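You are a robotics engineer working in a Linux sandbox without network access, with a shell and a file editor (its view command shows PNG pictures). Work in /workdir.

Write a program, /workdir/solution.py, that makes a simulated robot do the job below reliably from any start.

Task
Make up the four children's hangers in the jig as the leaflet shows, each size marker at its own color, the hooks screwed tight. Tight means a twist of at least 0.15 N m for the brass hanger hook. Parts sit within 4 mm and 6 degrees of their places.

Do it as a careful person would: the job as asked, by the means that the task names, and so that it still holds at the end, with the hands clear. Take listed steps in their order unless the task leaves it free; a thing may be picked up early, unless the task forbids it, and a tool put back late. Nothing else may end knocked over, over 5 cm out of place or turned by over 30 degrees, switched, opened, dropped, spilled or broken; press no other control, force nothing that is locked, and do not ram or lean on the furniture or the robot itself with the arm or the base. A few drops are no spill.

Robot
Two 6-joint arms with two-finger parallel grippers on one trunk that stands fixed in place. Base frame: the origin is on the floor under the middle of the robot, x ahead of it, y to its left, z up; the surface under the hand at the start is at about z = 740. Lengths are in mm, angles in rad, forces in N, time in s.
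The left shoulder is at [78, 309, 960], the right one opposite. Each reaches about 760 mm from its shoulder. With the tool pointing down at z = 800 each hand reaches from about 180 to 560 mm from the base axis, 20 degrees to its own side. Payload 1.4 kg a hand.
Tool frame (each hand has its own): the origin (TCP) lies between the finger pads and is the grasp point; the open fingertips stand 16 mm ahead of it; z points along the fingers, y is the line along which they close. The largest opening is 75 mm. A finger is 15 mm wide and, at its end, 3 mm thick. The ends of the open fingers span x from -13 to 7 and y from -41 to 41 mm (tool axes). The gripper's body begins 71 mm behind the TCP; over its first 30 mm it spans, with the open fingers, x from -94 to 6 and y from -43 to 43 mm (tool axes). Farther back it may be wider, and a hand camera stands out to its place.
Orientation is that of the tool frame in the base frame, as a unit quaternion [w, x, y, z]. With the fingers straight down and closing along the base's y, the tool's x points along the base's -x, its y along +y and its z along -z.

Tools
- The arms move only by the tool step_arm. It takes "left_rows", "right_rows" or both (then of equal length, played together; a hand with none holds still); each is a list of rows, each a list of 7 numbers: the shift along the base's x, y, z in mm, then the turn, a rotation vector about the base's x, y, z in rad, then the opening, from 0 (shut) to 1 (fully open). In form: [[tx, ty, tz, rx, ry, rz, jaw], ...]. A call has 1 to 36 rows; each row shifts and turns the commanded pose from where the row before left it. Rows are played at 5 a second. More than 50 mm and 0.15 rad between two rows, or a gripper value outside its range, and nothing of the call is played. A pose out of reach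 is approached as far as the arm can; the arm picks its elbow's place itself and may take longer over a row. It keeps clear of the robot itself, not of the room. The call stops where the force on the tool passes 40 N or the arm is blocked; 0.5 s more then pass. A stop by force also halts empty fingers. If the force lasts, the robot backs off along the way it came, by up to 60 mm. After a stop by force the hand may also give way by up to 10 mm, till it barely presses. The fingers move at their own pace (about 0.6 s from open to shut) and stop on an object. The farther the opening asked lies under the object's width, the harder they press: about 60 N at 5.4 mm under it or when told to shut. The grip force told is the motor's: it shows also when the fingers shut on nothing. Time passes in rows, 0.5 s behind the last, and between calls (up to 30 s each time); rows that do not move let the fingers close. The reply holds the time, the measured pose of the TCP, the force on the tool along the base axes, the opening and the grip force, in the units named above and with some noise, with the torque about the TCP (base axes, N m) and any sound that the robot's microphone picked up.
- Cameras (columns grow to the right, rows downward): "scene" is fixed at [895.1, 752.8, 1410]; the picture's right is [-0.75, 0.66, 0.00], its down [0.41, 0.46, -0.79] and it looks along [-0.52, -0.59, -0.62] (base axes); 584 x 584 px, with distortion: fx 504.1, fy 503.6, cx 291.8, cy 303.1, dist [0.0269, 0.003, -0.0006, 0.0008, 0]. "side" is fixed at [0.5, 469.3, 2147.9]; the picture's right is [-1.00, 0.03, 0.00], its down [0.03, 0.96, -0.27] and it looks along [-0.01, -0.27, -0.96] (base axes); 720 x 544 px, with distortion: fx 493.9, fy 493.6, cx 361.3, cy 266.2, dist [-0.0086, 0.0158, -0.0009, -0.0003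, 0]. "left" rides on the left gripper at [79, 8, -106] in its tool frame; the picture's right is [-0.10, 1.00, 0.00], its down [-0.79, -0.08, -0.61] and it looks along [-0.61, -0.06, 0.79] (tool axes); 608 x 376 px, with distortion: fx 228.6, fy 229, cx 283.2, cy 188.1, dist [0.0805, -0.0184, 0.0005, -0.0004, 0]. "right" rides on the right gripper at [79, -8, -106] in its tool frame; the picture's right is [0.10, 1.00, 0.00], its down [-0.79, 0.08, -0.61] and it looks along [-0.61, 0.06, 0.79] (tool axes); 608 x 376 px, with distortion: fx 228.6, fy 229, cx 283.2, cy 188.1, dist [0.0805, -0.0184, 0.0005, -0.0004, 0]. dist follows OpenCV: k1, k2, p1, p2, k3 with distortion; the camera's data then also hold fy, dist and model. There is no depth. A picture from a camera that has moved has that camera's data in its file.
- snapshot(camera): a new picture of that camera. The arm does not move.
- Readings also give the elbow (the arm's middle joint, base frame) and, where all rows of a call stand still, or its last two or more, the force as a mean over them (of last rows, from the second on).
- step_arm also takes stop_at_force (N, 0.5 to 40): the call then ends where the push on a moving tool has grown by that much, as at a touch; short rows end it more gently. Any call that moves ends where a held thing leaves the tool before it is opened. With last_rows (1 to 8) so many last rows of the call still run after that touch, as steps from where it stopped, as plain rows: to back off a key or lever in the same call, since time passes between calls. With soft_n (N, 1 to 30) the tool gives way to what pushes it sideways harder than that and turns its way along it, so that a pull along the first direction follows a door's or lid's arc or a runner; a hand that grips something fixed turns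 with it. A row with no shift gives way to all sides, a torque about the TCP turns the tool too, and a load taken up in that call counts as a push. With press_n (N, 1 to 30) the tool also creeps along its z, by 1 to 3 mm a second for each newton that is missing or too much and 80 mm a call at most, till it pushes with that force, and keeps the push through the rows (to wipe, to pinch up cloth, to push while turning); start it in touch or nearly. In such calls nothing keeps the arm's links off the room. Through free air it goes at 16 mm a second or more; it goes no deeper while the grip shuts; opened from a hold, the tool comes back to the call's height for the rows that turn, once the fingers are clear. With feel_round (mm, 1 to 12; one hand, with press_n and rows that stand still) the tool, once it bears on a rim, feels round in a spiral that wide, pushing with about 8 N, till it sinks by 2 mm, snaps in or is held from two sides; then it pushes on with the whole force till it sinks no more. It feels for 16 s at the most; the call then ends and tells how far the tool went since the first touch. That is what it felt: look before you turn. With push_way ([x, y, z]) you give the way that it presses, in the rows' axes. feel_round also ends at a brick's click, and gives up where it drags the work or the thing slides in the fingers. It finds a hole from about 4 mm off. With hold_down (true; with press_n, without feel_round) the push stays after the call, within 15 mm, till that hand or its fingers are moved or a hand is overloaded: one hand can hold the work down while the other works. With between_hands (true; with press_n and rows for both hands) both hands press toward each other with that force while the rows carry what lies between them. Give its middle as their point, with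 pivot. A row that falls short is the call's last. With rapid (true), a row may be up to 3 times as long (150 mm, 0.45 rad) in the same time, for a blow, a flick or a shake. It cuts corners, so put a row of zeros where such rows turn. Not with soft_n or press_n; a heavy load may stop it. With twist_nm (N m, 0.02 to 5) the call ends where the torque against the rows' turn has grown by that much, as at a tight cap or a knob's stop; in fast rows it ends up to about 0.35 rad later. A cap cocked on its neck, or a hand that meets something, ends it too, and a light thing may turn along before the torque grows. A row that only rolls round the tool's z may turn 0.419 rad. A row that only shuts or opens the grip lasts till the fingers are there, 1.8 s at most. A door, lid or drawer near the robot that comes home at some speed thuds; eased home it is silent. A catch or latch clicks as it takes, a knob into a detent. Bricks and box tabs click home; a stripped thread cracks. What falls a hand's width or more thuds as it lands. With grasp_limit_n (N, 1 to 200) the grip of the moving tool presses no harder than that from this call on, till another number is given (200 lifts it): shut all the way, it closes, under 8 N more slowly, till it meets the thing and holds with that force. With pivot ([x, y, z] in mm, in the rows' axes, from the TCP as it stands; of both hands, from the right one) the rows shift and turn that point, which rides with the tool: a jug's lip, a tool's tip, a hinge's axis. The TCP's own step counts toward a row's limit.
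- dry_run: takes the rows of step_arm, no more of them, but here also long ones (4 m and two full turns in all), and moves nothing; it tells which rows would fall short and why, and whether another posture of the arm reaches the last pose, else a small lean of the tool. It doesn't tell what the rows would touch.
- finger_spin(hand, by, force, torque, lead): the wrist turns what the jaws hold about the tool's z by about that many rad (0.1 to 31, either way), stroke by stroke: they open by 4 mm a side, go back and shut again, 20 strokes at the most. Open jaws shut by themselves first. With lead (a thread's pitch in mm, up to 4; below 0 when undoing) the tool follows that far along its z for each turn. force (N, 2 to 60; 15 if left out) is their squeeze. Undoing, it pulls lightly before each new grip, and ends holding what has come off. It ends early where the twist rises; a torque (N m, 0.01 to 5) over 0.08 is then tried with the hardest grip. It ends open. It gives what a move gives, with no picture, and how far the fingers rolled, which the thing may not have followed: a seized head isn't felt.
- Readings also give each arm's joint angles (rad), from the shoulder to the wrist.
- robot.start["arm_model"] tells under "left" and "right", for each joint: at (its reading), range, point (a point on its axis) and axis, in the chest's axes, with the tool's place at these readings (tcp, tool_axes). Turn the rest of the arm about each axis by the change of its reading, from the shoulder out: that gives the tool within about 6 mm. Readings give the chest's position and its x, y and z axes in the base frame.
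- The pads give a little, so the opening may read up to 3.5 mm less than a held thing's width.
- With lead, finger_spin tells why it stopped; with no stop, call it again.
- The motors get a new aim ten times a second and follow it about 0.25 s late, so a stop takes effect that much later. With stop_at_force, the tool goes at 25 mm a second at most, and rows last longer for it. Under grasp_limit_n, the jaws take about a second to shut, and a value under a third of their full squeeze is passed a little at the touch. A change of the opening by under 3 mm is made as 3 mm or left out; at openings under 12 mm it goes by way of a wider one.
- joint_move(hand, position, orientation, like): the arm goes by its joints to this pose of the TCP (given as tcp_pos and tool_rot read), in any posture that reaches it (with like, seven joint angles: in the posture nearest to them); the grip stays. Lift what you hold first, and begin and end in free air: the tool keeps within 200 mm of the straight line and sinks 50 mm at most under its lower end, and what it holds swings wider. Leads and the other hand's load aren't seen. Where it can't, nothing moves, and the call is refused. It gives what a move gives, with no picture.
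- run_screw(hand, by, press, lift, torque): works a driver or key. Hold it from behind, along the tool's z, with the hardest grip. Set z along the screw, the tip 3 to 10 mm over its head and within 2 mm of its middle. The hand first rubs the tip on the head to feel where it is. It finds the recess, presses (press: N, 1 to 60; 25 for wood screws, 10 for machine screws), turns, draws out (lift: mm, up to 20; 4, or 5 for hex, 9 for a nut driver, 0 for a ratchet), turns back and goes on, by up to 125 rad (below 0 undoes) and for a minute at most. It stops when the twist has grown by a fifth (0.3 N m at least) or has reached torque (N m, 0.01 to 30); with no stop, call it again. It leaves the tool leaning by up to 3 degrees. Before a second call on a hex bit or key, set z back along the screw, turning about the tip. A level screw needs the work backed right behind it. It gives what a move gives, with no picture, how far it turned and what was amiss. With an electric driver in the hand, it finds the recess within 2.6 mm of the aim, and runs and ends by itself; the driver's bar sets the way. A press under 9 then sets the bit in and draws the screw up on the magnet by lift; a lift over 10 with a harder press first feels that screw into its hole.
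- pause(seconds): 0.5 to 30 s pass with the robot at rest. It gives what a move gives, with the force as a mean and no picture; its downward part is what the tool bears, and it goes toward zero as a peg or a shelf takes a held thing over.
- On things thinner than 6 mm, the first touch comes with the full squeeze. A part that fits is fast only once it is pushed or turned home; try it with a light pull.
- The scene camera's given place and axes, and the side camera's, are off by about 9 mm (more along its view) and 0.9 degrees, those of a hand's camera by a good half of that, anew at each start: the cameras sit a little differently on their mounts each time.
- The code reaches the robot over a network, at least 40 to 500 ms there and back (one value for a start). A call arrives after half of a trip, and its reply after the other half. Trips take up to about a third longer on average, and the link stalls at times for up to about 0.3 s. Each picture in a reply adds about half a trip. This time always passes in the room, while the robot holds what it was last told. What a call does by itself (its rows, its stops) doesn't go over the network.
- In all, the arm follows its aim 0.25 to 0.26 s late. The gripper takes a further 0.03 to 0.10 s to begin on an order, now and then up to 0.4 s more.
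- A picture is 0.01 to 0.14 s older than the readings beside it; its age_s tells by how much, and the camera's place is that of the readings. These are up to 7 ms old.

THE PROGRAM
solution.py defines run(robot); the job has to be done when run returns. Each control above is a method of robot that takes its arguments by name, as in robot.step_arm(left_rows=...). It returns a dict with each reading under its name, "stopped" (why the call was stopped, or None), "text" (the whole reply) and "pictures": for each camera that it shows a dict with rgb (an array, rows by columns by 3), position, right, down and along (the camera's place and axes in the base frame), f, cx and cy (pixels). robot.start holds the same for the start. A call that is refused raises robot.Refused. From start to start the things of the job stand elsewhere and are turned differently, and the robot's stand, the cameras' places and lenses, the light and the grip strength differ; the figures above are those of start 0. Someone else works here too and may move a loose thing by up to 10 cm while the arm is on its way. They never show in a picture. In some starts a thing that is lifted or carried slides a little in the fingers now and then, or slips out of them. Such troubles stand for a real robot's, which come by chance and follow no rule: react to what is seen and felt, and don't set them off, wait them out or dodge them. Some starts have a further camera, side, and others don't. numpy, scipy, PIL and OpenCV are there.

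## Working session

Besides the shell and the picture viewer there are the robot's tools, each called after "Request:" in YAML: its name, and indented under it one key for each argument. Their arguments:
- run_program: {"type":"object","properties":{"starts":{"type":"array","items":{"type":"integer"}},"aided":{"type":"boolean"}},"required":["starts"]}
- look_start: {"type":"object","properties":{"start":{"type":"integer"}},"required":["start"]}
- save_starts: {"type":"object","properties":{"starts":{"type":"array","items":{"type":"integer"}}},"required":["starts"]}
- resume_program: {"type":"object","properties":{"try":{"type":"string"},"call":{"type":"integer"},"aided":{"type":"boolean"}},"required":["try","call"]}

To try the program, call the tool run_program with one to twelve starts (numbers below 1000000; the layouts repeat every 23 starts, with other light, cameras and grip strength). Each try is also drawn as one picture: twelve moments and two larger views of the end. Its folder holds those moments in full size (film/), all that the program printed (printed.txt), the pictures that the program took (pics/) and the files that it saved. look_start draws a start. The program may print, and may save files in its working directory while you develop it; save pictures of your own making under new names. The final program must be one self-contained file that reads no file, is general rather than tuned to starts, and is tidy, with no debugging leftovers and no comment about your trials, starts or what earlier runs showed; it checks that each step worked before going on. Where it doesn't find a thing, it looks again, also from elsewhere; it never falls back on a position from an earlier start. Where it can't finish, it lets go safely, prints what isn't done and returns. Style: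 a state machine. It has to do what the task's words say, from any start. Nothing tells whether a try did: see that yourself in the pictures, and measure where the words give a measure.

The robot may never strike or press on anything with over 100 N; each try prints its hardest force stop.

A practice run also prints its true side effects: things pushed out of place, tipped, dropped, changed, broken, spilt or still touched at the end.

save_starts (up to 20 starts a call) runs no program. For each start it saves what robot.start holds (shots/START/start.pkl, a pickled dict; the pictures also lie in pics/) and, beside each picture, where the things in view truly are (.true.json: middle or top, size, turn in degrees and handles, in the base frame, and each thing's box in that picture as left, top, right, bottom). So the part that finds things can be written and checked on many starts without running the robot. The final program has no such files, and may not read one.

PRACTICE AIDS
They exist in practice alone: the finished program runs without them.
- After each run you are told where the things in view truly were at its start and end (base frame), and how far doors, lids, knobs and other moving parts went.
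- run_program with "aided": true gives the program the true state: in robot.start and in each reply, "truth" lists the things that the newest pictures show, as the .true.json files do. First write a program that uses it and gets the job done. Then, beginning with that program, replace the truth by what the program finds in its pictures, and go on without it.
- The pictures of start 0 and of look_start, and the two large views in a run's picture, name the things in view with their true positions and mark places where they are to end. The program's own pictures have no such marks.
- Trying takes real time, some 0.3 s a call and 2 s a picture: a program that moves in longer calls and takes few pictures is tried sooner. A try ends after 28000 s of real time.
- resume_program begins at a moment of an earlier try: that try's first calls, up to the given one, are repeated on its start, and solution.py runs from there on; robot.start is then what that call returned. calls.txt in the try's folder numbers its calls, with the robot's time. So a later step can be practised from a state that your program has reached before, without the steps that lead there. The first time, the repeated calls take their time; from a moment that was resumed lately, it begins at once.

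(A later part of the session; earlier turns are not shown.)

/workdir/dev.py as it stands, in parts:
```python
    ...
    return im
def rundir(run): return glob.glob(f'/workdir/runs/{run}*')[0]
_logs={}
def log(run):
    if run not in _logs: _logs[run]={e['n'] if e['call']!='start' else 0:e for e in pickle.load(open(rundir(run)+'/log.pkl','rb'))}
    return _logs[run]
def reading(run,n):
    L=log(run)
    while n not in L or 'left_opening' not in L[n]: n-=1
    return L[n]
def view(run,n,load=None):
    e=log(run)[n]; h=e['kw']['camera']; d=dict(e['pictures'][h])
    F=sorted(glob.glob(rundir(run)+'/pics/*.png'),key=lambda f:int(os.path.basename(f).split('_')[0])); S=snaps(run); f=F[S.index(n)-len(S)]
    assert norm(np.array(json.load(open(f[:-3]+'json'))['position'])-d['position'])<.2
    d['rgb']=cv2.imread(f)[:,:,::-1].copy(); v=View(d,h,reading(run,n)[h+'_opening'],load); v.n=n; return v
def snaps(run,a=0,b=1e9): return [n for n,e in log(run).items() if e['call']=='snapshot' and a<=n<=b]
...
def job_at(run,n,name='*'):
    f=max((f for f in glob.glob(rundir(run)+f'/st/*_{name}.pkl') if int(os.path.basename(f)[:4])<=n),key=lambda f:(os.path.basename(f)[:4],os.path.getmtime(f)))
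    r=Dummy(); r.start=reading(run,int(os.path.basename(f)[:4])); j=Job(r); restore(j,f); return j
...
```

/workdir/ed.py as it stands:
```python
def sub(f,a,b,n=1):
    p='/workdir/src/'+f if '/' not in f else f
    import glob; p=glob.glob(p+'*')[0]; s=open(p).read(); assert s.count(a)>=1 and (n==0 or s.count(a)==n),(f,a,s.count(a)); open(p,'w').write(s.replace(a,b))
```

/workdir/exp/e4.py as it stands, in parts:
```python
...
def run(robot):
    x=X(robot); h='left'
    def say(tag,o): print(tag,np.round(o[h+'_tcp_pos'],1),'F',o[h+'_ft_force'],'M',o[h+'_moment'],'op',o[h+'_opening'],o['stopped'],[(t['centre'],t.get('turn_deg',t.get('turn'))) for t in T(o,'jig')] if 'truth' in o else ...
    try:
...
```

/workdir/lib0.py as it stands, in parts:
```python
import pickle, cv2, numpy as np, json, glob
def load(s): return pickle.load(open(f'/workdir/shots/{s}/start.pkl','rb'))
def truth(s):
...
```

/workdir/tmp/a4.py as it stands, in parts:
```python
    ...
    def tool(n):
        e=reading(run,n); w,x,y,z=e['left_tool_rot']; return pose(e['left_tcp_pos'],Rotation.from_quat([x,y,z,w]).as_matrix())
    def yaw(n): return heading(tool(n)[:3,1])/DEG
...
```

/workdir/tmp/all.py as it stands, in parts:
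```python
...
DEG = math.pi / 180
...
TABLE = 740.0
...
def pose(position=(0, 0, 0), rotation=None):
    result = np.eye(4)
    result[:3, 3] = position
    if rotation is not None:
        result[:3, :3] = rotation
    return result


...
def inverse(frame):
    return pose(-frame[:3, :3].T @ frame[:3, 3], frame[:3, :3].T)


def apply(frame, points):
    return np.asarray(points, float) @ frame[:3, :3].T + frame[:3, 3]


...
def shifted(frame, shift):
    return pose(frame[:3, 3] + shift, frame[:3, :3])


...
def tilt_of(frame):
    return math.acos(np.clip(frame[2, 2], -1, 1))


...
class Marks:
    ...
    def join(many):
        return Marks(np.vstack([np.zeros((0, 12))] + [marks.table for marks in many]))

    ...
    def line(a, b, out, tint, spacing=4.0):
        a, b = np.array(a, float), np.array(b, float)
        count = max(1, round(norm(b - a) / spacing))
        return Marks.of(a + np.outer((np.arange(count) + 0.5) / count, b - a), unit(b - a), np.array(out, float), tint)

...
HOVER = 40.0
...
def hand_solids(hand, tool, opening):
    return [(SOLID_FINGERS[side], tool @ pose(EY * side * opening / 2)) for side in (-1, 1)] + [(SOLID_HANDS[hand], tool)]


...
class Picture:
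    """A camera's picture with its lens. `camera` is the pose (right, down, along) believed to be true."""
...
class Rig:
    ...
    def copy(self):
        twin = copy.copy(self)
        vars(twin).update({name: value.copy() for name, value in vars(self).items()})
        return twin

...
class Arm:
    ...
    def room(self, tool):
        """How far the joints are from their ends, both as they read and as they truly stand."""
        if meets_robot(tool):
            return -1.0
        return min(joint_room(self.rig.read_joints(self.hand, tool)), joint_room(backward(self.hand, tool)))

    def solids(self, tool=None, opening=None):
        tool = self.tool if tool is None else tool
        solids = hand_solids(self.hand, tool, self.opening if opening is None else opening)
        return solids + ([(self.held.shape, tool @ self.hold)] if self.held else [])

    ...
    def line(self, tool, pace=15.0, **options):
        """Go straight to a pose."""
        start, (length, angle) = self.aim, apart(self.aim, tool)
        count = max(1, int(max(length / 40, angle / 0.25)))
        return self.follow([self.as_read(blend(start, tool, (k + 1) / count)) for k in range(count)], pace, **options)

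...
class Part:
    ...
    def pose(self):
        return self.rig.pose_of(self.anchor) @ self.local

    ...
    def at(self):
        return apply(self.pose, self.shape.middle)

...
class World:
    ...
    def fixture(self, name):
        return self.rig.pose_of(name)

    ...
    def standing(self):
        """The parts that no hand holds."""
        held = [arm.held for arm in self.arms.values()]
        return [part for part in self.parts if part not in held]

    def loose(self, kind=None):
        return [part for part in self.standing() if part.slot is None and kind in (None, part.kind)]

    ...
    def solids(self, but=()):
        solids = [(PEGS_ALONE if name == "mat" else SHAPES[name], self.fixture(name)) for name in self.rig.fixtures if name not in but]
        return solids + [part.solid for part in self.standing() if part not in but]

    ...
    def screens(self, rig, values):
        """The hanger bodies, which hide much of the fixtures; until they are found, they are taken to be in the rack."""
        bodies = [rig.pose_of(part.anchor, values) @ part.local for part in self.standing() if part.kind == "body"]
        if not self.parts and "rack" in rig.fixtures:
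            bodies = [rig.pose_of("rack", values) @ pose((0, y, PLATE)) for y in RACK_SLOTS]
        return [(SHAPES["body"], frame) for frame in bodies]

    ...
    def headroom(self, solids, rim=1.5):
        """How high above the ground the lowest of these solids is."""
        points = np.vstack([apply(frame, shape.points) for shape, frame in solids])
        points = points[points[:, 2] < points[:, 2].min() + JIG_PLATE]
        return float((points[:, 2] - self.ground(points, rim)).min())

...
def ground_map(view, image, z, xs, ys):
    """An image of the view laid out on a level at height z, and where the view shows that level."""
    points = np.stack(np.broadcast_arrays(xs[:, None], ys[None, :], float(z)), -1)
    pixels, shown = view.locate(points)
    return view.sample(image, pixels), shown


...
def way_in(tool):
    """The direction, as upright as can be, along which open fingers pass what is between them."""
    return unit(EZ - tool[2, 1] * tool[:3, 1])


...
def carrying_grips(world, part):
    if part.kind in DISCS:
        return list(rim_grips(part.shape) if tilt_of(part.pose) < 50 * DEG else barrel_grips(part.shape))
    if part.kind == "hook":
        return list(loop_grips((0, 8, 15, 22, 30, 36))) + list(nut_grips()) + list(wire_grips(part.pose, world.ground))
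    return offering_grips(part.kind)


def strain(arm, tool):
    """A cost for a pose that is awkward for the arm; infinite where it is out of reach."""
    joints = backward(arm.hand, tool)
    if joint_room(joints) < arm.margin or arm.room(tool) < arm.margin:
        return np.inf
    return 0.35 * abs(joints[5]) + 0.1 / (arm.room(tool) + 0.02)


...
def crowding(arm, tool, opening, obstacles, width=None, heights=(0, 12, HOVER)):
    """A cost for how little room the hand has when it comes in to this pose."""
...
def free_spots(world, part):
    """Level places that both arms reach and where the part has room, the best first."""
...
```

```bash
cd /workdir && sed -n 175,200p runs/021_start1/trace.txt | cut -c1-200; cat > tmp/a6.py <<'E'
from dev import *
def why(j,arm,part,grips,usable=None):
    w=j.world; F=part.pose; ob=w.keep_out+w.solids([part]); C=collections.Counter()
    for g in grips:
        T=F@g.local
        if T[2,2]>-.6: C['not down']+=1; continue
        if strain(arm,T)==np.inf: C['reach']+=1; continue
        if arm.room(shifted(T,way_in(T)*HOVER))<arm.margin: C['hover']+=1; continue
        fingers=hand_solids(arm.hand,T,(g.opening+g.width)/2)[:2]
        if w.headroom(hand_solids(arm.hand,T,g.opening)+fingers)<.3: C['ground']+=1; continue
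        if crowding(arm,T,g.opening,ob,g.width)==np.inf:
            who=[('keep' if k<len(w.keep_out) else k) for k,o in enumerate(ob) if crowding(arm,T,g.opening,[o],g.width)==np.inf]
            names=['keep']*len(w.keep_out)+list(w.rig.fixtures)+[p.kind for p in w.standing() if p is not part]
            C['crowd '+','.join(sorted(set(names[k] if k!='keep' else k for k in who)))]+=1; continue
        if usable and not usable(g): C['unusable']+=1; continue
        C['ok']+=1
    return dict(C)
if __name__=='__main__':
  j=job_at('021_start1',399,'fetch'); w=j.world; part=j.part
  print(part.at,tilt_of(part.pose)/DEG,part.pose[:3,2],apply(inverse(w.fixture('mat')),part.at),[ (s.low,s.high) for s,_ in w.keep_out])
  print([(p.kind,p.at) for p in w.loose()])
  print(why(j,j.right,part,carrying_grips(w,part)))
  print(free_spots(w,part))
E
python3 -c "exec(open('tmp/a6.py').read())"
```

```text
 393 == ring 0 1
 393 STATE fetch 644 cpu 40
 397   stock ring 0.91 [ 527.9 -305.8 751. ] [0.6 0.5 0.6] 26
 397   stock green 0.83 [ 488.4 -252.2 756.1] [ 0.6 0.8 -0.7] 0
 397   stock hook 0.78 [ 527.6 -228.4 753. ] [ 0. -0.2 -0.3] 96
 397   stock hook 0.79 [ 581.3 -251. 750.7] [-0.1 0. -0.1] 99
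 397 SETBACK there is no way to take the ring ()
 397 STATE recover 652 cpu 41
 399 STATE choose 655 cpu 41
 399 == ring 0 2
 399 STATE fetch 655 cpu 41
 403   stock ring 0.89 [ 528.4 -305.5 751.6] [ 0.3 -0.1 -0.7] 26
 403   stock green 0.85 [ 488.8 -251.6 756.1] [ 0.1 0.1 -1.2] 0
 403   stock hook 0.78 [ 527.6 -228.8 752.6] [ 0.2 0.2 -0.8] 96
 403   stock hook 0.85 [ 581.1 -251.2 750.7] [ 0.1 0.4 -0.1] 99
 403 SETBACK there is no way to take the ring ()
 403 STATE recover 660 cpu 42
 404 STATE choose 660 cpu 43
 404 == ring 0 3
 404 STATE fetch 660 cpu 43
 408   stock ring 0.89 [ 528.6 -305.7 750.9] [-0.3 -0.1 0.5] 26
 408   stock green 0.87 [ 488.9 -251.7 756.1] [-0.2 -0. -0.7] 0
 408   stock hook 0.83 [ 527.7 -228.8 751.9] [-0.2 -0. 0.3] 96
 408   stock hook 0.88 [ 581.1 -251. 750.6] [ 0. -0.1 -0. ] 99
 408 SETBACK there is no way to take the ring ()
 408 STATE recover 666 cpu 44
[ 429.2 -235.7  752.6] 0.0 [0. 0. 1.] [-68.4 -32.3  12.6] [(array([ 150. , -503.5,    0. ]), array([ 900. , -403.5,  600. ]))]
[('ring', array([ 429.2, -235.7,  752.6])), ('ring', array([ 416.7, -296.2,  752.6])), ('pink', array([ 497.6, -238. ,  756.1])), ('yellow', array([527.9, -73.8, 756.1])), ('green', array([ 495.7, -304.4,  756.1])), ('blue', array([ 384.4, -150. ,  750.5])), ('hook', array([ 569. , -173.8,  786.7])), ('hook', array([ 590.3, -318. ,  748.1])), ('hook', array([ 555.1, -257.4,  752.7])), ('hook', array([ 597.5, -132.5,  751. ]))]
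{'ok': 212, 'ground': 84, 'reach': 184}
[array([356., -68., 740.]), array([ 440., -104.,  748.]), array([ 356., -104.,  740.]), array([ 452., -140.,  748.]), array([ 440., -188.,  748.]), array([ 356., -200.,  740.])]
```

```bash
cd /workdir && sed -i "s#def rundir(run): return glob.glob(f'/workdir/runs/{run}\*')\[0\]#def rundir(run): return sorted(glob.glob(f'/workdir/runs/{run}*'),key=len)[0]#" dev.py && python3 -c "exec(open('tmp/a6.py').read())"
```

```text
[ 528.5 -305.4  751.6] 26.058034020423865 [ 0.  -0.4  0.9] [  49.8 -137.    11.6] [(array([ 150., -490.,    0.]), array([ 900., -390.,  600.]))]
[('ring', array([ 528.5, -305.4,  751.6])), ('pink', array([ 476.4, -209.7,  756.1])), ('yellow', array([504.5, -22.5, 749.9])), ('green', array([ 488.9, -251.5,  756.1])), ('blue', array([ 493.4, -162.3,  756.1])), ('hook', array([621.3, -85.3, 747.5])), ('hook', array([749.8, -95. , 743.3])), ('hook', array([ 527.7, -228.6,  752.6])), ('hook', array([ 581.2, -251. ,  750.7]))]
{'hover': 16, 'ground': 164, 'crowd keep': 98, 'not down': 40, 'reach': 162}
[array([353., -20., 740.]), array([425., -68., 748.]), array([ 425., -104.,  748.]), array([ 425., -140.,  748.]), array([ 413., -188.,  748.]), array([509.,  28., 740.]), array([461., -92., 748.])]
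```

```bash
cd /workdir && ls shots | head -50 | tr '\n' ' '; ls shots/1 shots/1/pics; cat > tmp/b1.py <<'E'
from dev import *
ims=[]
for s in (0,1,2,3,4,5):
    f=sorted(glob.glob(f'/workdir/shots/{s}/pics/*scene.png'))[0]; ims.append(cv2.imread(f))
cv2.imwrite('tmp/o.png',np.vstack([np.hstack(ims[:3]),np.hstack(ims[3:])]))
E
python3 -c "exec(open('tmp/b1.py').read())"
```

```text
0 1 10 11 12 13 14 15 16 17 18 19 2 20 21 22 3 4 5 6 7 8 9 shots/1:
pics
start.pkl

shots/1/pics:
000_left.json
000_left.png
000_left.true.json
000_right.json
000_right.png
000_right.true.json
000_scene.json
000_scene.png
000_scene.true.json
000_side.json
000_side.png
000_side.true.json
```

View /workdir/tmp/o.png

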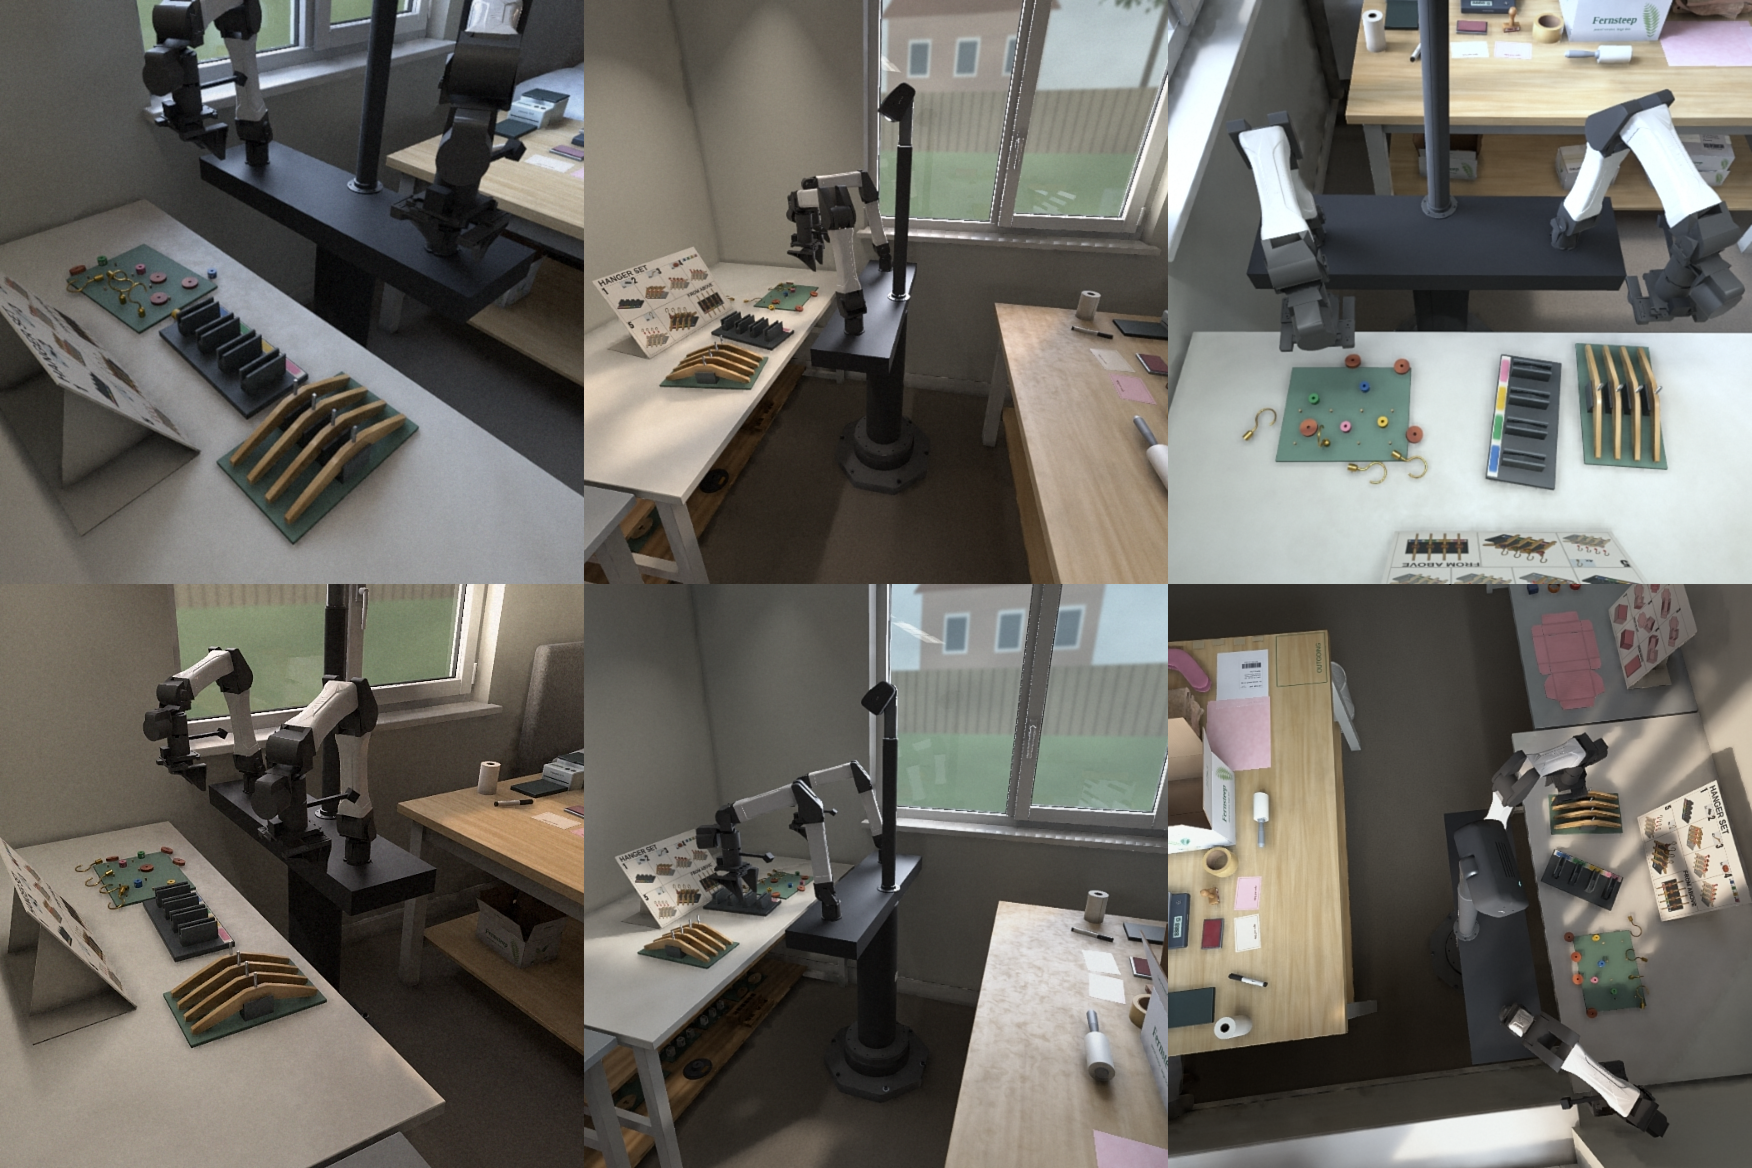

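```bash
cd /workdir && cat > tmp/b2.py <<'E'
from dev import *
ims=[]
for s in range(23):
    st=pickle.load(open(f'/workdir/shots/{s}/start.pkl','rb'))
    out=None
    for c in ('scene',):
        p=Picture(st['pictures'][c])
        xs=np.arange(800,150,-2.5); ys=np.arange(-50,-750,-2.5)
        im,shown=ground_map(p,p.rgb.astype(np.float32),TABLE,xs,ys)
        im=(255*(im/255)**.7*shown[...,None]).astype(np.uint8)[:,:,::-1].copy()
    for y in (-300,-400,-500,-600): cv2.line(im,(int((-50-y)/2.5),0),(int((-50-y)/2.5),14),(0,0,255),1); cv2.line(im,(int((-50-y)/2.5),245),(int((-50-y)/2.5),260),(0,0,255),1)
    cv2.putText(im,str(s),(4,16),0,.6,(0,255,255),2)
    ims.append(im)
ims.append(ims[0]*0)
cv2.imwrite('tmp/o.png',np.vstack([np.hstack(ims[k:k+6]) for k in range(0,24,6)]))
E
python3 -c "exec(open('tmp/b2.py').read())"
```

```text
(no output)
```

View /workdir/tmp/o.png

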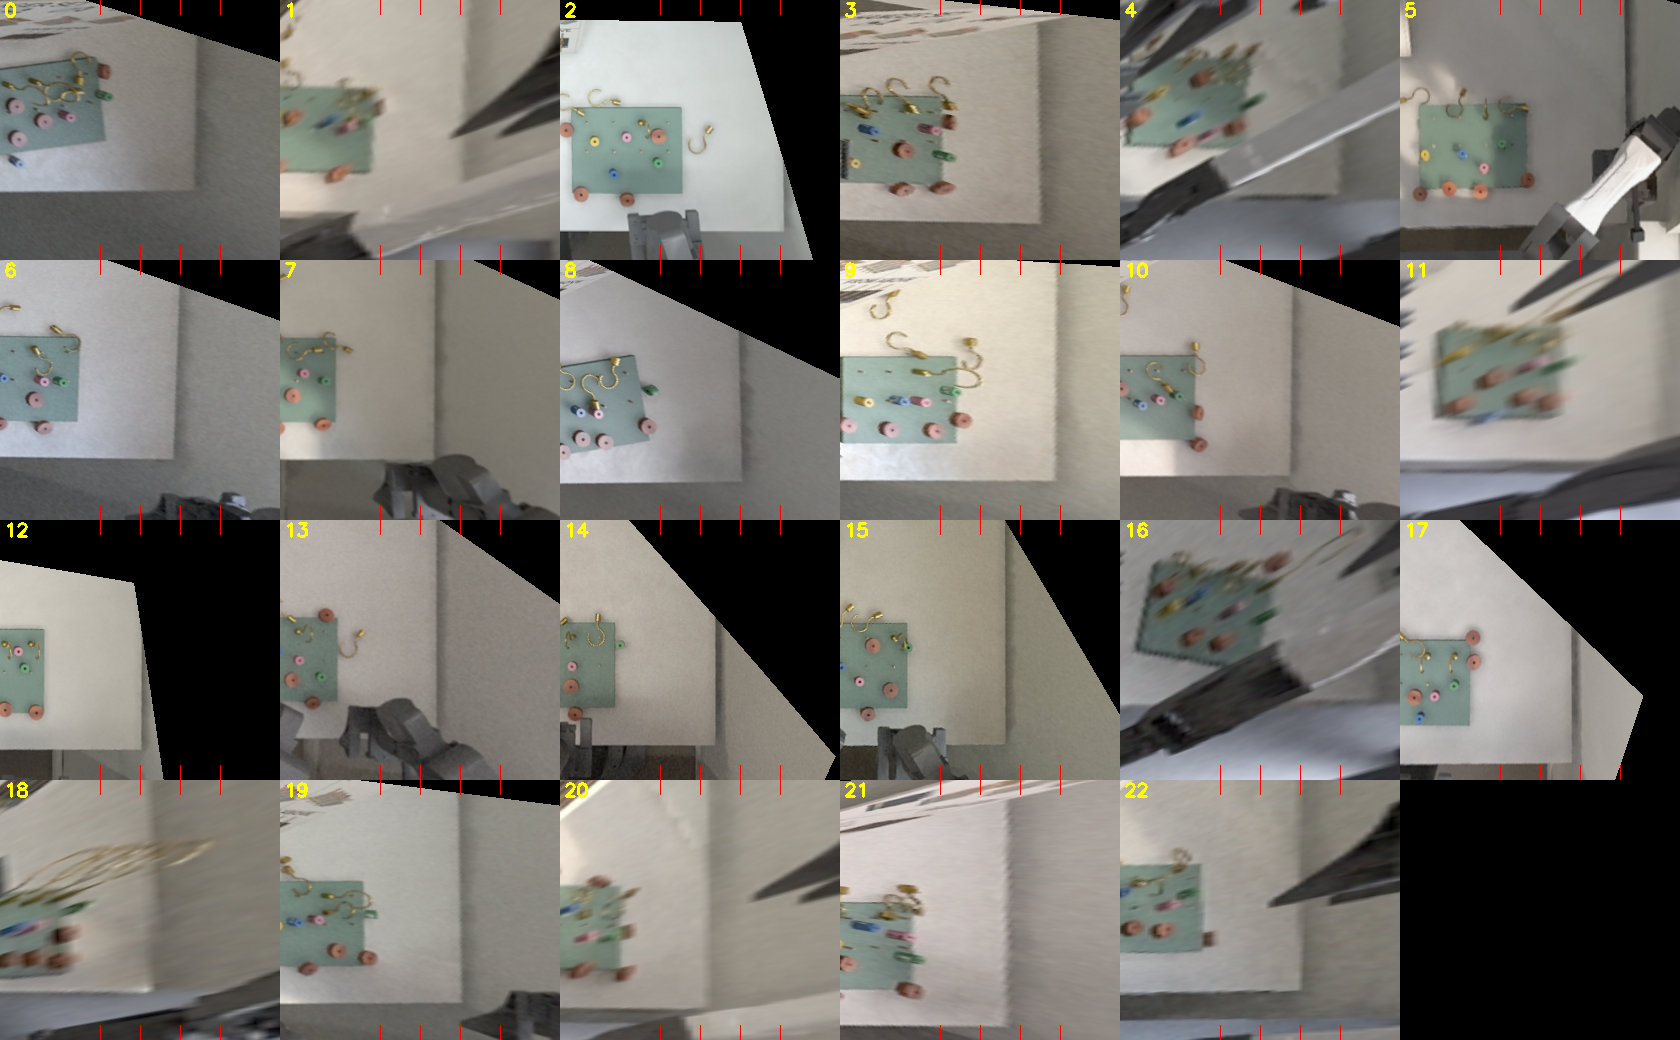

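```bash
cd /workdir && python3 - <<'E'
from ed import sub
sub('g_','''        wall = min([-390, rims[:, 1].min() - 60] + [part.at[1] - 75 for part in self.parts])''','''        wall = min([self.fixture("mat")[1, 3] - 335] + [part.at[1] - 75 for part in self.parts])''')
E
grep -n "SETBACK\|==" runs/021_start3/trace.txt | head -40; grep -v "STATE\|  stock" runs/021_start3/trace.txt | sed -n 2,200p | cut -c1-170 | awk '$1>=150' | head -70
```

```text
34: 100 == body 3 1
49: 137 == body 2 1
64: 171 == body 1 1
71: 185 SETBACK the body slipped out of the fingers (pick back_off follow send check_load)
74: 189 == body 1 2
83: 210 SETBACK the jig is not where it was (seat_body hold_over)
87: 221 SETBACK something is in the way of the fingers (free_hands set_down descend)
91: 233 SETBACK something is in the way of the fingers (free_hands set_down descend)
95: 244 SETBACK something is in the way of the fingers (free_hands set_down descend)
99: 255 == body 1 3
107: 322 == body 1 4
111: 334 == body 1 5
115: 338 == body 1 6
119: 356 == body 1 7
123: 360 SETBACK there is no way to take the body ()
126: 362 == body 1 8
130: 366 SETBACK there is no way to take the body ()
133: 368 == body 1 9
137: 372 SETBACK there is no way to take the body ()
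140: 374 == body 1 10
144: 378 SETBACK there is no way to take the body ()
147: 380 == body 1 11
151: 384 SETBACK there is no way to take the body ()
154: 386 == body 1 12
158: 390 SETBACK there is no way to take the body ()
161: 392 == body 1 13
165: 396 SETBACK there is no way to take the body ()
168: 398 == body 1 14
172: 402 SETBACK there is no way to take the body ()
 150   grasp body [ 1.6 -0. 1.4] 10.50 [ 1.8 2.1 -0.3]
 152   load body 10.50 ((0.61 [ 0.2 0.2 -0.2 -0.6 0.1 -0.4]) (0.77 [-7. 1.5 -1.8 -1.5 -6.8 -2.2])) 2
 154   load body 10.50 ((0.73 [-0.6 0.1 -0.2 -0.2 -0.5 -0.1]) (0.92 [-0.7 0.7 -3.3 -0.5 -0.5 -0.3])) 2
 163   seated [-0.1 -0.2 -2.2] [-4.3 1.2 0.3]
 171   hanger 2 0.92 moved [0.5 0.3 2.3] off [ 0.4 0.1 0.1 -0. 0. 0. ]
 171 == body 1 1
 175 pick left body [446.4 565.2 795. ] 1 0.00 [ 0. 0. -1.] 28.00
 178   again body 0.70 [ 0. -2.2 0. ] {jig:0.65 rack:0.57}
 184   grasp body [-0.1 0.4 -0.3] 10.50 [-2.6 -1. 0. ]
 185 SETBACK the body slipped out of the fingers (pick back_off follow send check_load)
 189 == body 1 2
 193 pick left body [447.7 604.5 795. ] 0 1.00 [ 0.1 0. -1. ] 28.00
 196   again body 0.85 [ 0. -1.1 0. ] {jig:0.71 rack:0.98}
 204   grasp body [ 0.5 -0.8 -0.3] 10.50 [-1.7 0.1 0.8]
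 206   load body 10.50 ((0.80 [ 0.5 0.4 -0.2 -0.8 0.5 -0.6]) (0.98 [ 0.4 1.3 -2.6 -1.6 0. -0.7])) 2
 210   load body 10.50 ((0.40 [-0.1 -0.1 -0. -0. -0. -0.5]) (0.50 [ 1.3 1.8 -3.4 -2.7 -4.4 -1.5])) 6
 210 SETBACK the jig is not where it was (seat_body hold_over)
 211 set down body [444.1 484.4 809.2] [ 0.4 -0. -0.9] 0
 215   load body 10.50 ((0.82 [ 0.4 -0.1 0.4 0.5 -0.3 -0.2]) (0.80 [-0.8 -0.3 2.4 0.7 -0.6 -0.5])) 2
 221 SETBACK something is in the way of the fingers (free_hands set_down descend)
 222 set down body [444.7 483.8 809.7] [ 0.4 -0. -0.9] 0
 227   load body 10.50 ((0.55 [-0.7 0.1 0.1 0.1 -0.4 0.9]) (0.86 [-5. -0.6 1.7 1. -6. 0.7])) 2
 233 SETBACK something is in the way of the fingers (free_hands set_down descend)
 234 set down body [445.8 483.6 810. ] [ 0.3 -0. -1. ] 0
 238   load body 10.50 ((0.84 [-0.4 -0.1 0.1 0.1 -0.4 -0.2]) (0.89 [-3.3 -0.2 -1.8 0.4 -1.9 -0.3])) 2
 244 SETBACK something is in the way of the fingers (free_hands set_down descend)
 255 jig seen ({jig:0.13 rack:0.02 mat:0.77} {jig:0.16 rack:0.01 mat:0.97} {jig:0.52 mat:0.08}) [-0.1 -0.1 0. 0. 0. 0. ]
 255 == body 1 3
 273   found hook 0.50 [711.4 309.8 783.2] 23
 322 == body 1 4
 334   found body 0.58 [473.6 482.5 795. ] 2
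 334 == body 1 5
 338 == body 1 6
 356   found body 0.59 [462.9 484.8 794.9] 4
 356 == body 1 7
 360   found body 0.88 [478.2 500.7 795. ] 0
 360 SETBACK there is no way to take the body ()
 362 == body 1 8
 366 SETBACK there is no way to take the body ()
 368 == body 1 9
 372 SETBACK there is no way to take the body ()
 374 == body 1 10
 378 SETBACK there is no way to take the body ()
 380 == body 1 11
 384 SETBACK there is no way to take the body ()
 386 == body 1 12
 390 SETBACK there is no way to take the body ()
 392 == body 1 13
 396 SETBACK there is no way to take the body ()
 398 == body 1 14
 402 SETBACK there is no way to take the body ()
 402 END 667 cpu 91
```

```bash
cd /workdir && cat > tmp/b3.py <<'E'
from dev import *
run='021_start3'
S=snaps(run,176,256); print(S)
ims=[]
for n in S[:12]:
    v=view(run,n); im=(255*(v.rgb[:,:,::-1]/255.)**.7).astype(np.uint8).copy(); cv2.putText(im,str(n),(4,20),0,.7,(0,255,255),2); ims.append(im)
while len(ims)%3: ims.append(ims[0]*0)
cv2.imwrite('tmp/o.png',np.vstack([np.hstack(ims[k:k+3]) for k in range(0,len(ims),3)]))
L=log(run)
for n in range(183,190): print(n,L[n]['call'],L[n].get('stopped'),L[n].get('left_tcp_pos'),L[n].get('left_opening'),L[n].get('left_ft_force'))
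for n in S:
    print(n,[(t['name'][7:],np.round(t.get('middle',t.get('top'))).tolist(),round(t.get('turn',t.get('turn_deg',0)))) for t in L[n].get('truth',[]) if 'hanger b' in t['name'] or 'jig' in t['name'] or 'rack' in t['name']])
E
python3 -c "exec(open('tmp/b3.py').read())"
```

```text
[178, 189, 191, 193, 196, 206, 210, 215, 227, 238, 247, 251, 253, 255]
183 step_arm None [479.3, 552.5, 818.3] 28.5 [5.1, 2.6, -0.1]
184 step_arm None [479.5, 553.4, 817.6] 10.5 [-2.6, -1.0, 0.0]
185 step_arm None [479.3, 552.3, 857.5] 4.2 [-2.5, -1.4, -1.9]
186 step_arm None [479.3, 552.2, 857.5] 4.2 [-2.8, -2.1, -0.3]
187 step_arm None [479.5, 551.9, 858.1] 20.2 [-3.1, -2.3, -0.6]
188 step_arm None [469.2, 546.5, 895.4] 20.2 [3.8, 1.3, 0.7]
189 snapshot None None None NoneAttributeError: 'NoneType' object has no attribute 'rint'

The above exception was the direct cause of the following exception:

Traceback (most recent call last):
  File "<string>", line 1, in <module>
    exec(open('tmp/b3.py').read())
    ~~~~^^^^^^^^^^^^^^^^^^^^^^^^^^
  File "<string>", line 12, in <module>
TypeError: loop of ufunc does not support argument 0 of type NoneType which has no callable rint method
```

View /workdir/tmp/o.png

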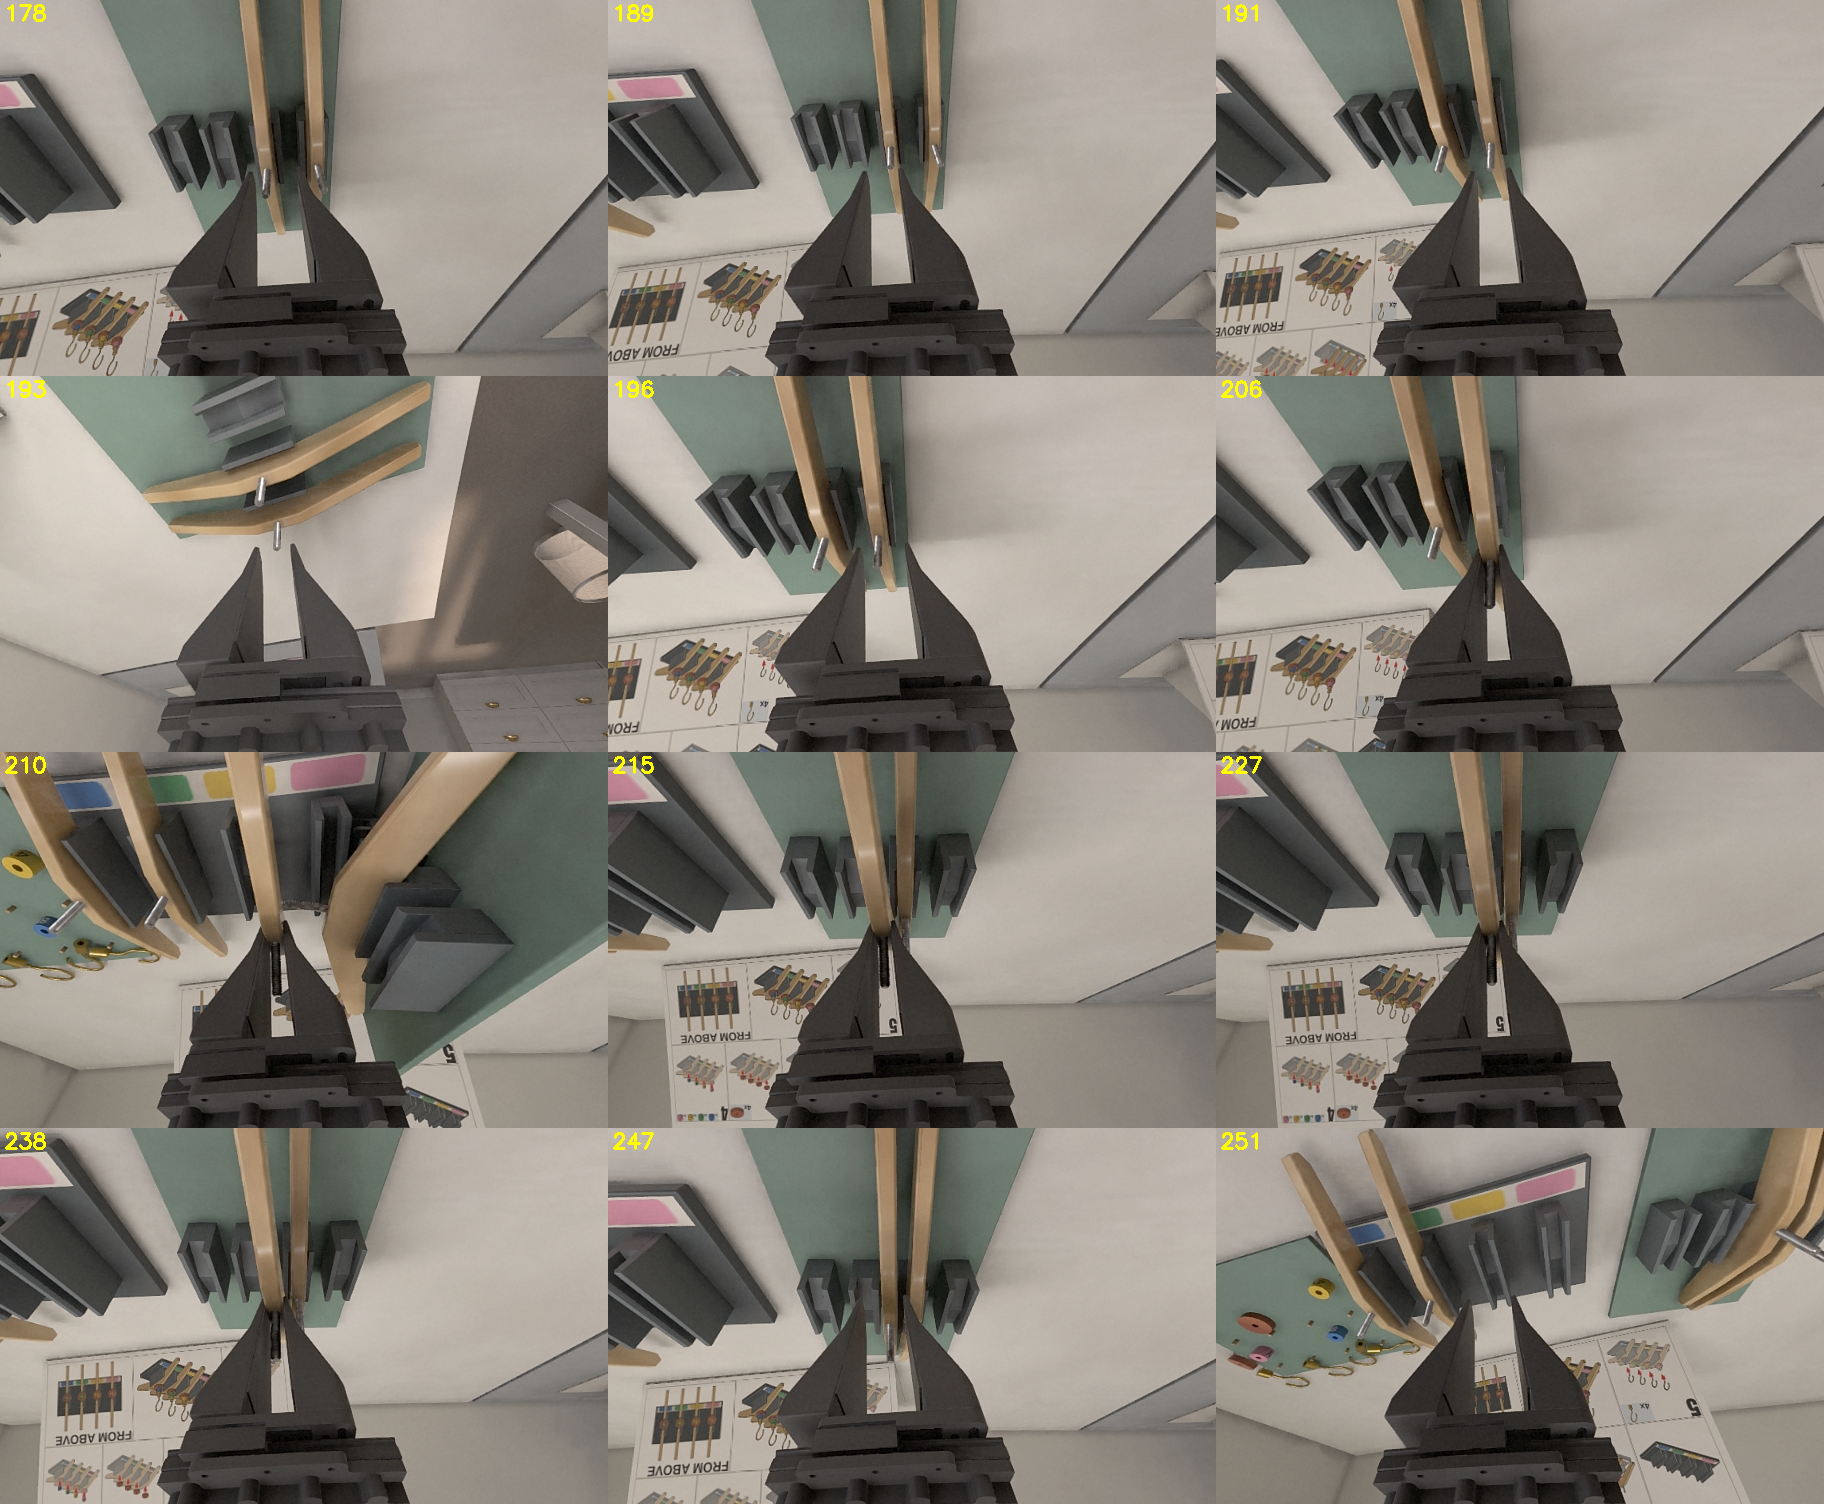

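```bash
cd /workdir && for r in 0 7 8; do echo "--- $r"; grep -n "SETBACK\|stopped [a-z]* stopped.*force\|SOUND" runs/021_start$r/trace.txt | cut -c1-200; done; echo; grep "SETBACK\|set down\|pick\|==" runs/021_start11/trace.txt | awk '$1>700' | head -24 | cut -c1-140;  echo; grep "SETBACK\|set down\|pick\|==\|found\|SOUND" runs/021_start4/trace.txt | awk '$1>700' | head -50 | cut -c1-140
```

```text
--- 0
473:1213 SETBACK the hook's thread does not take (start_hook)
--- 7
98: 254 SETBACK the fingers missed the ring (pick grasp)
332: 764 SETBACK a pose is out of reach (start_hook hop_to line as_read)
--- 8
22:  75 SETBACK the jig is not where it was (draw_jig)
272: 593 SETBACK something is in the way of the fingers (set_down descend)
277: 615 SETBACK the jig is not to be seen (find_jig_again)
299: 663 SETBACK the jig is not where it was (thread_disc hold_over)
359: 769 SETBACK the hanger is not where it was (start_hook hold_over)
381: 832 SETBACK the fingers missed the hook's loop (screw_hook)
396: 859   stopped right stopped in row 2 (right hand): the force on the tool passed its limit at 40 N (the readings are from after the stop); the commanded pose is now the measured one
398: 859 SETBACK the fingers missed the hook (pick grasp)
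465:1038 SETBACK the hook's thread does not take (start_hook)
485:1088 SETBACK the fingers missed the hook's loop (screw_hook)
569:1326 SETBACK the hook is not where it was (pick look_again)
577:1335 SETBACK the hook is not where it was (pick look_again)

 716 == hook 3 1
 721 pick right hook [ 568.2 -174.5 786.2] 0 2.50 [ 0.3 -0. -1. ] 26.00
 735 set down hook [ 450.9 -140. 826.5] [ 0.2 0.1 -1. ] 0
 746 == hook 3 2
 750 pick right hook [ 450. -140.8 786.7] 1 0.00 [ 0. 0. -1.] 26.00
 760 set down hook [ 451.8 -139.8 827.5] [ 0. -0. -1.] 0
 767 == hook 3 3
 771 pick right hook [ 453.3 -139.5 786.3] 0 0.00 [-0. 0. -1.] 26.00
 780 set down hook [ 452.4 -139.8 827.4] [ 0. -0. -1.] 0
 790 == hook 3 4
 794 pick right hook [ 452.3 -139.2 786.1] 0 0.00 [-0. 0. -1.] 26.00
 802 set down hook [ 451.3 -140.1 827.8] [ 0. -0. -1.] 0
 812 == hook 3 5
 816 pick right hook [ 451.6 -141.5 786.1] 0 0.00 [ 0. -0. -1.] 26.00
 829 set down hook [ 452. -139.7 827.8] [ 0. -0. -1.] 0
 840 == hook 3 6
 844 pick right hook [ 452.3 -139.9 786.1] 0 0.00 [ 0. -0. -1.] 26.00
 856 set down hook [ 451.8 -139.9 827.3] [ 0. -0. -1.] 0
 864 == hook 3 7
 868 pick right hook [ 451.6 -139.2 786.3] 0 0.00 [-0. 0. -1.] 26.00
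 881 set down hook [ 453.1 -139.5 827.7] [ 0. -0. -1.] 0
 892 == hook 3 8
 896 pick right hook [ 452. -139.8 786.2] 0 0.00 [-0. -0. -1.] 26.00
 905 set down hook [ 451.9 -139.7 827.3] [ 0. -0. -1.] 0

 713 SETBACK there is no place to put the hook down (set_down)
 714 SETBACK there is no place to put the hook down (free_hands set_down)
 715 SETBACK there is no place to put the hook down (free_hands set_down)
 716 SETBACK there is no place to put the hook down (free_hands set_down)
 718 == hook 0 4
 722   found hook 0.48 [ 588.7 -219.8 751.7] 95
 722 pick right hook [ 596.4 -269.2 749.1] 90 2.80 [ 0.3 -0.1 -0.9] 27.00
 878 == hook 3 1
 882 == hook 3 2
 886   found hook 0.52 [ 583.8 -119.1 752.7] 95
 886 pick right hook [ 589.2 -219.8 752.3] 96 1.40 [ 0.4 -0.1 -0.9] 27.00
1036 == hook 1 1
1041   found hook 0.59 [769.2 69.5 778.6] 24
1041   found hook 0.49 [831.6 226.6 752.4] 103
1041 pick right hook [ 583.8 -119. 752.9] 95 1.40 [ 0.2 -0.1 -1. ] 27.00
1292 == hook 2 1
1296 == hook 2 2
1302   found hook 0.53 [843.6 262.6 746.9] 86
1302 == hook 2 3
1306 == hook 2 4
1318   found hook 0.47 [757.4 195.7 781.6] 31
1318 == hook 2 5
1322 == hook 2 6
1352   found hook 0.52 [800.5 181.2 759.9] 67
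1352 == hook 2 7
1357 == hook 2 8
1400   found hook 0.43 [573.5 22.2 779.7] 25
1400 == hook 2 9
1405 == hook 2 10
1411   found hook 0.46 [782. 241.7 757.5] 109
1411 == hook 2 11
1416   found hook 0.47 [763.3 -36.1 755.2] 96
1416 == hook 2 12
1421 == hook 2 13
1433   found hook 0.49 [773.2 63.9 758.8] 70
1433 == hook 2 14
```

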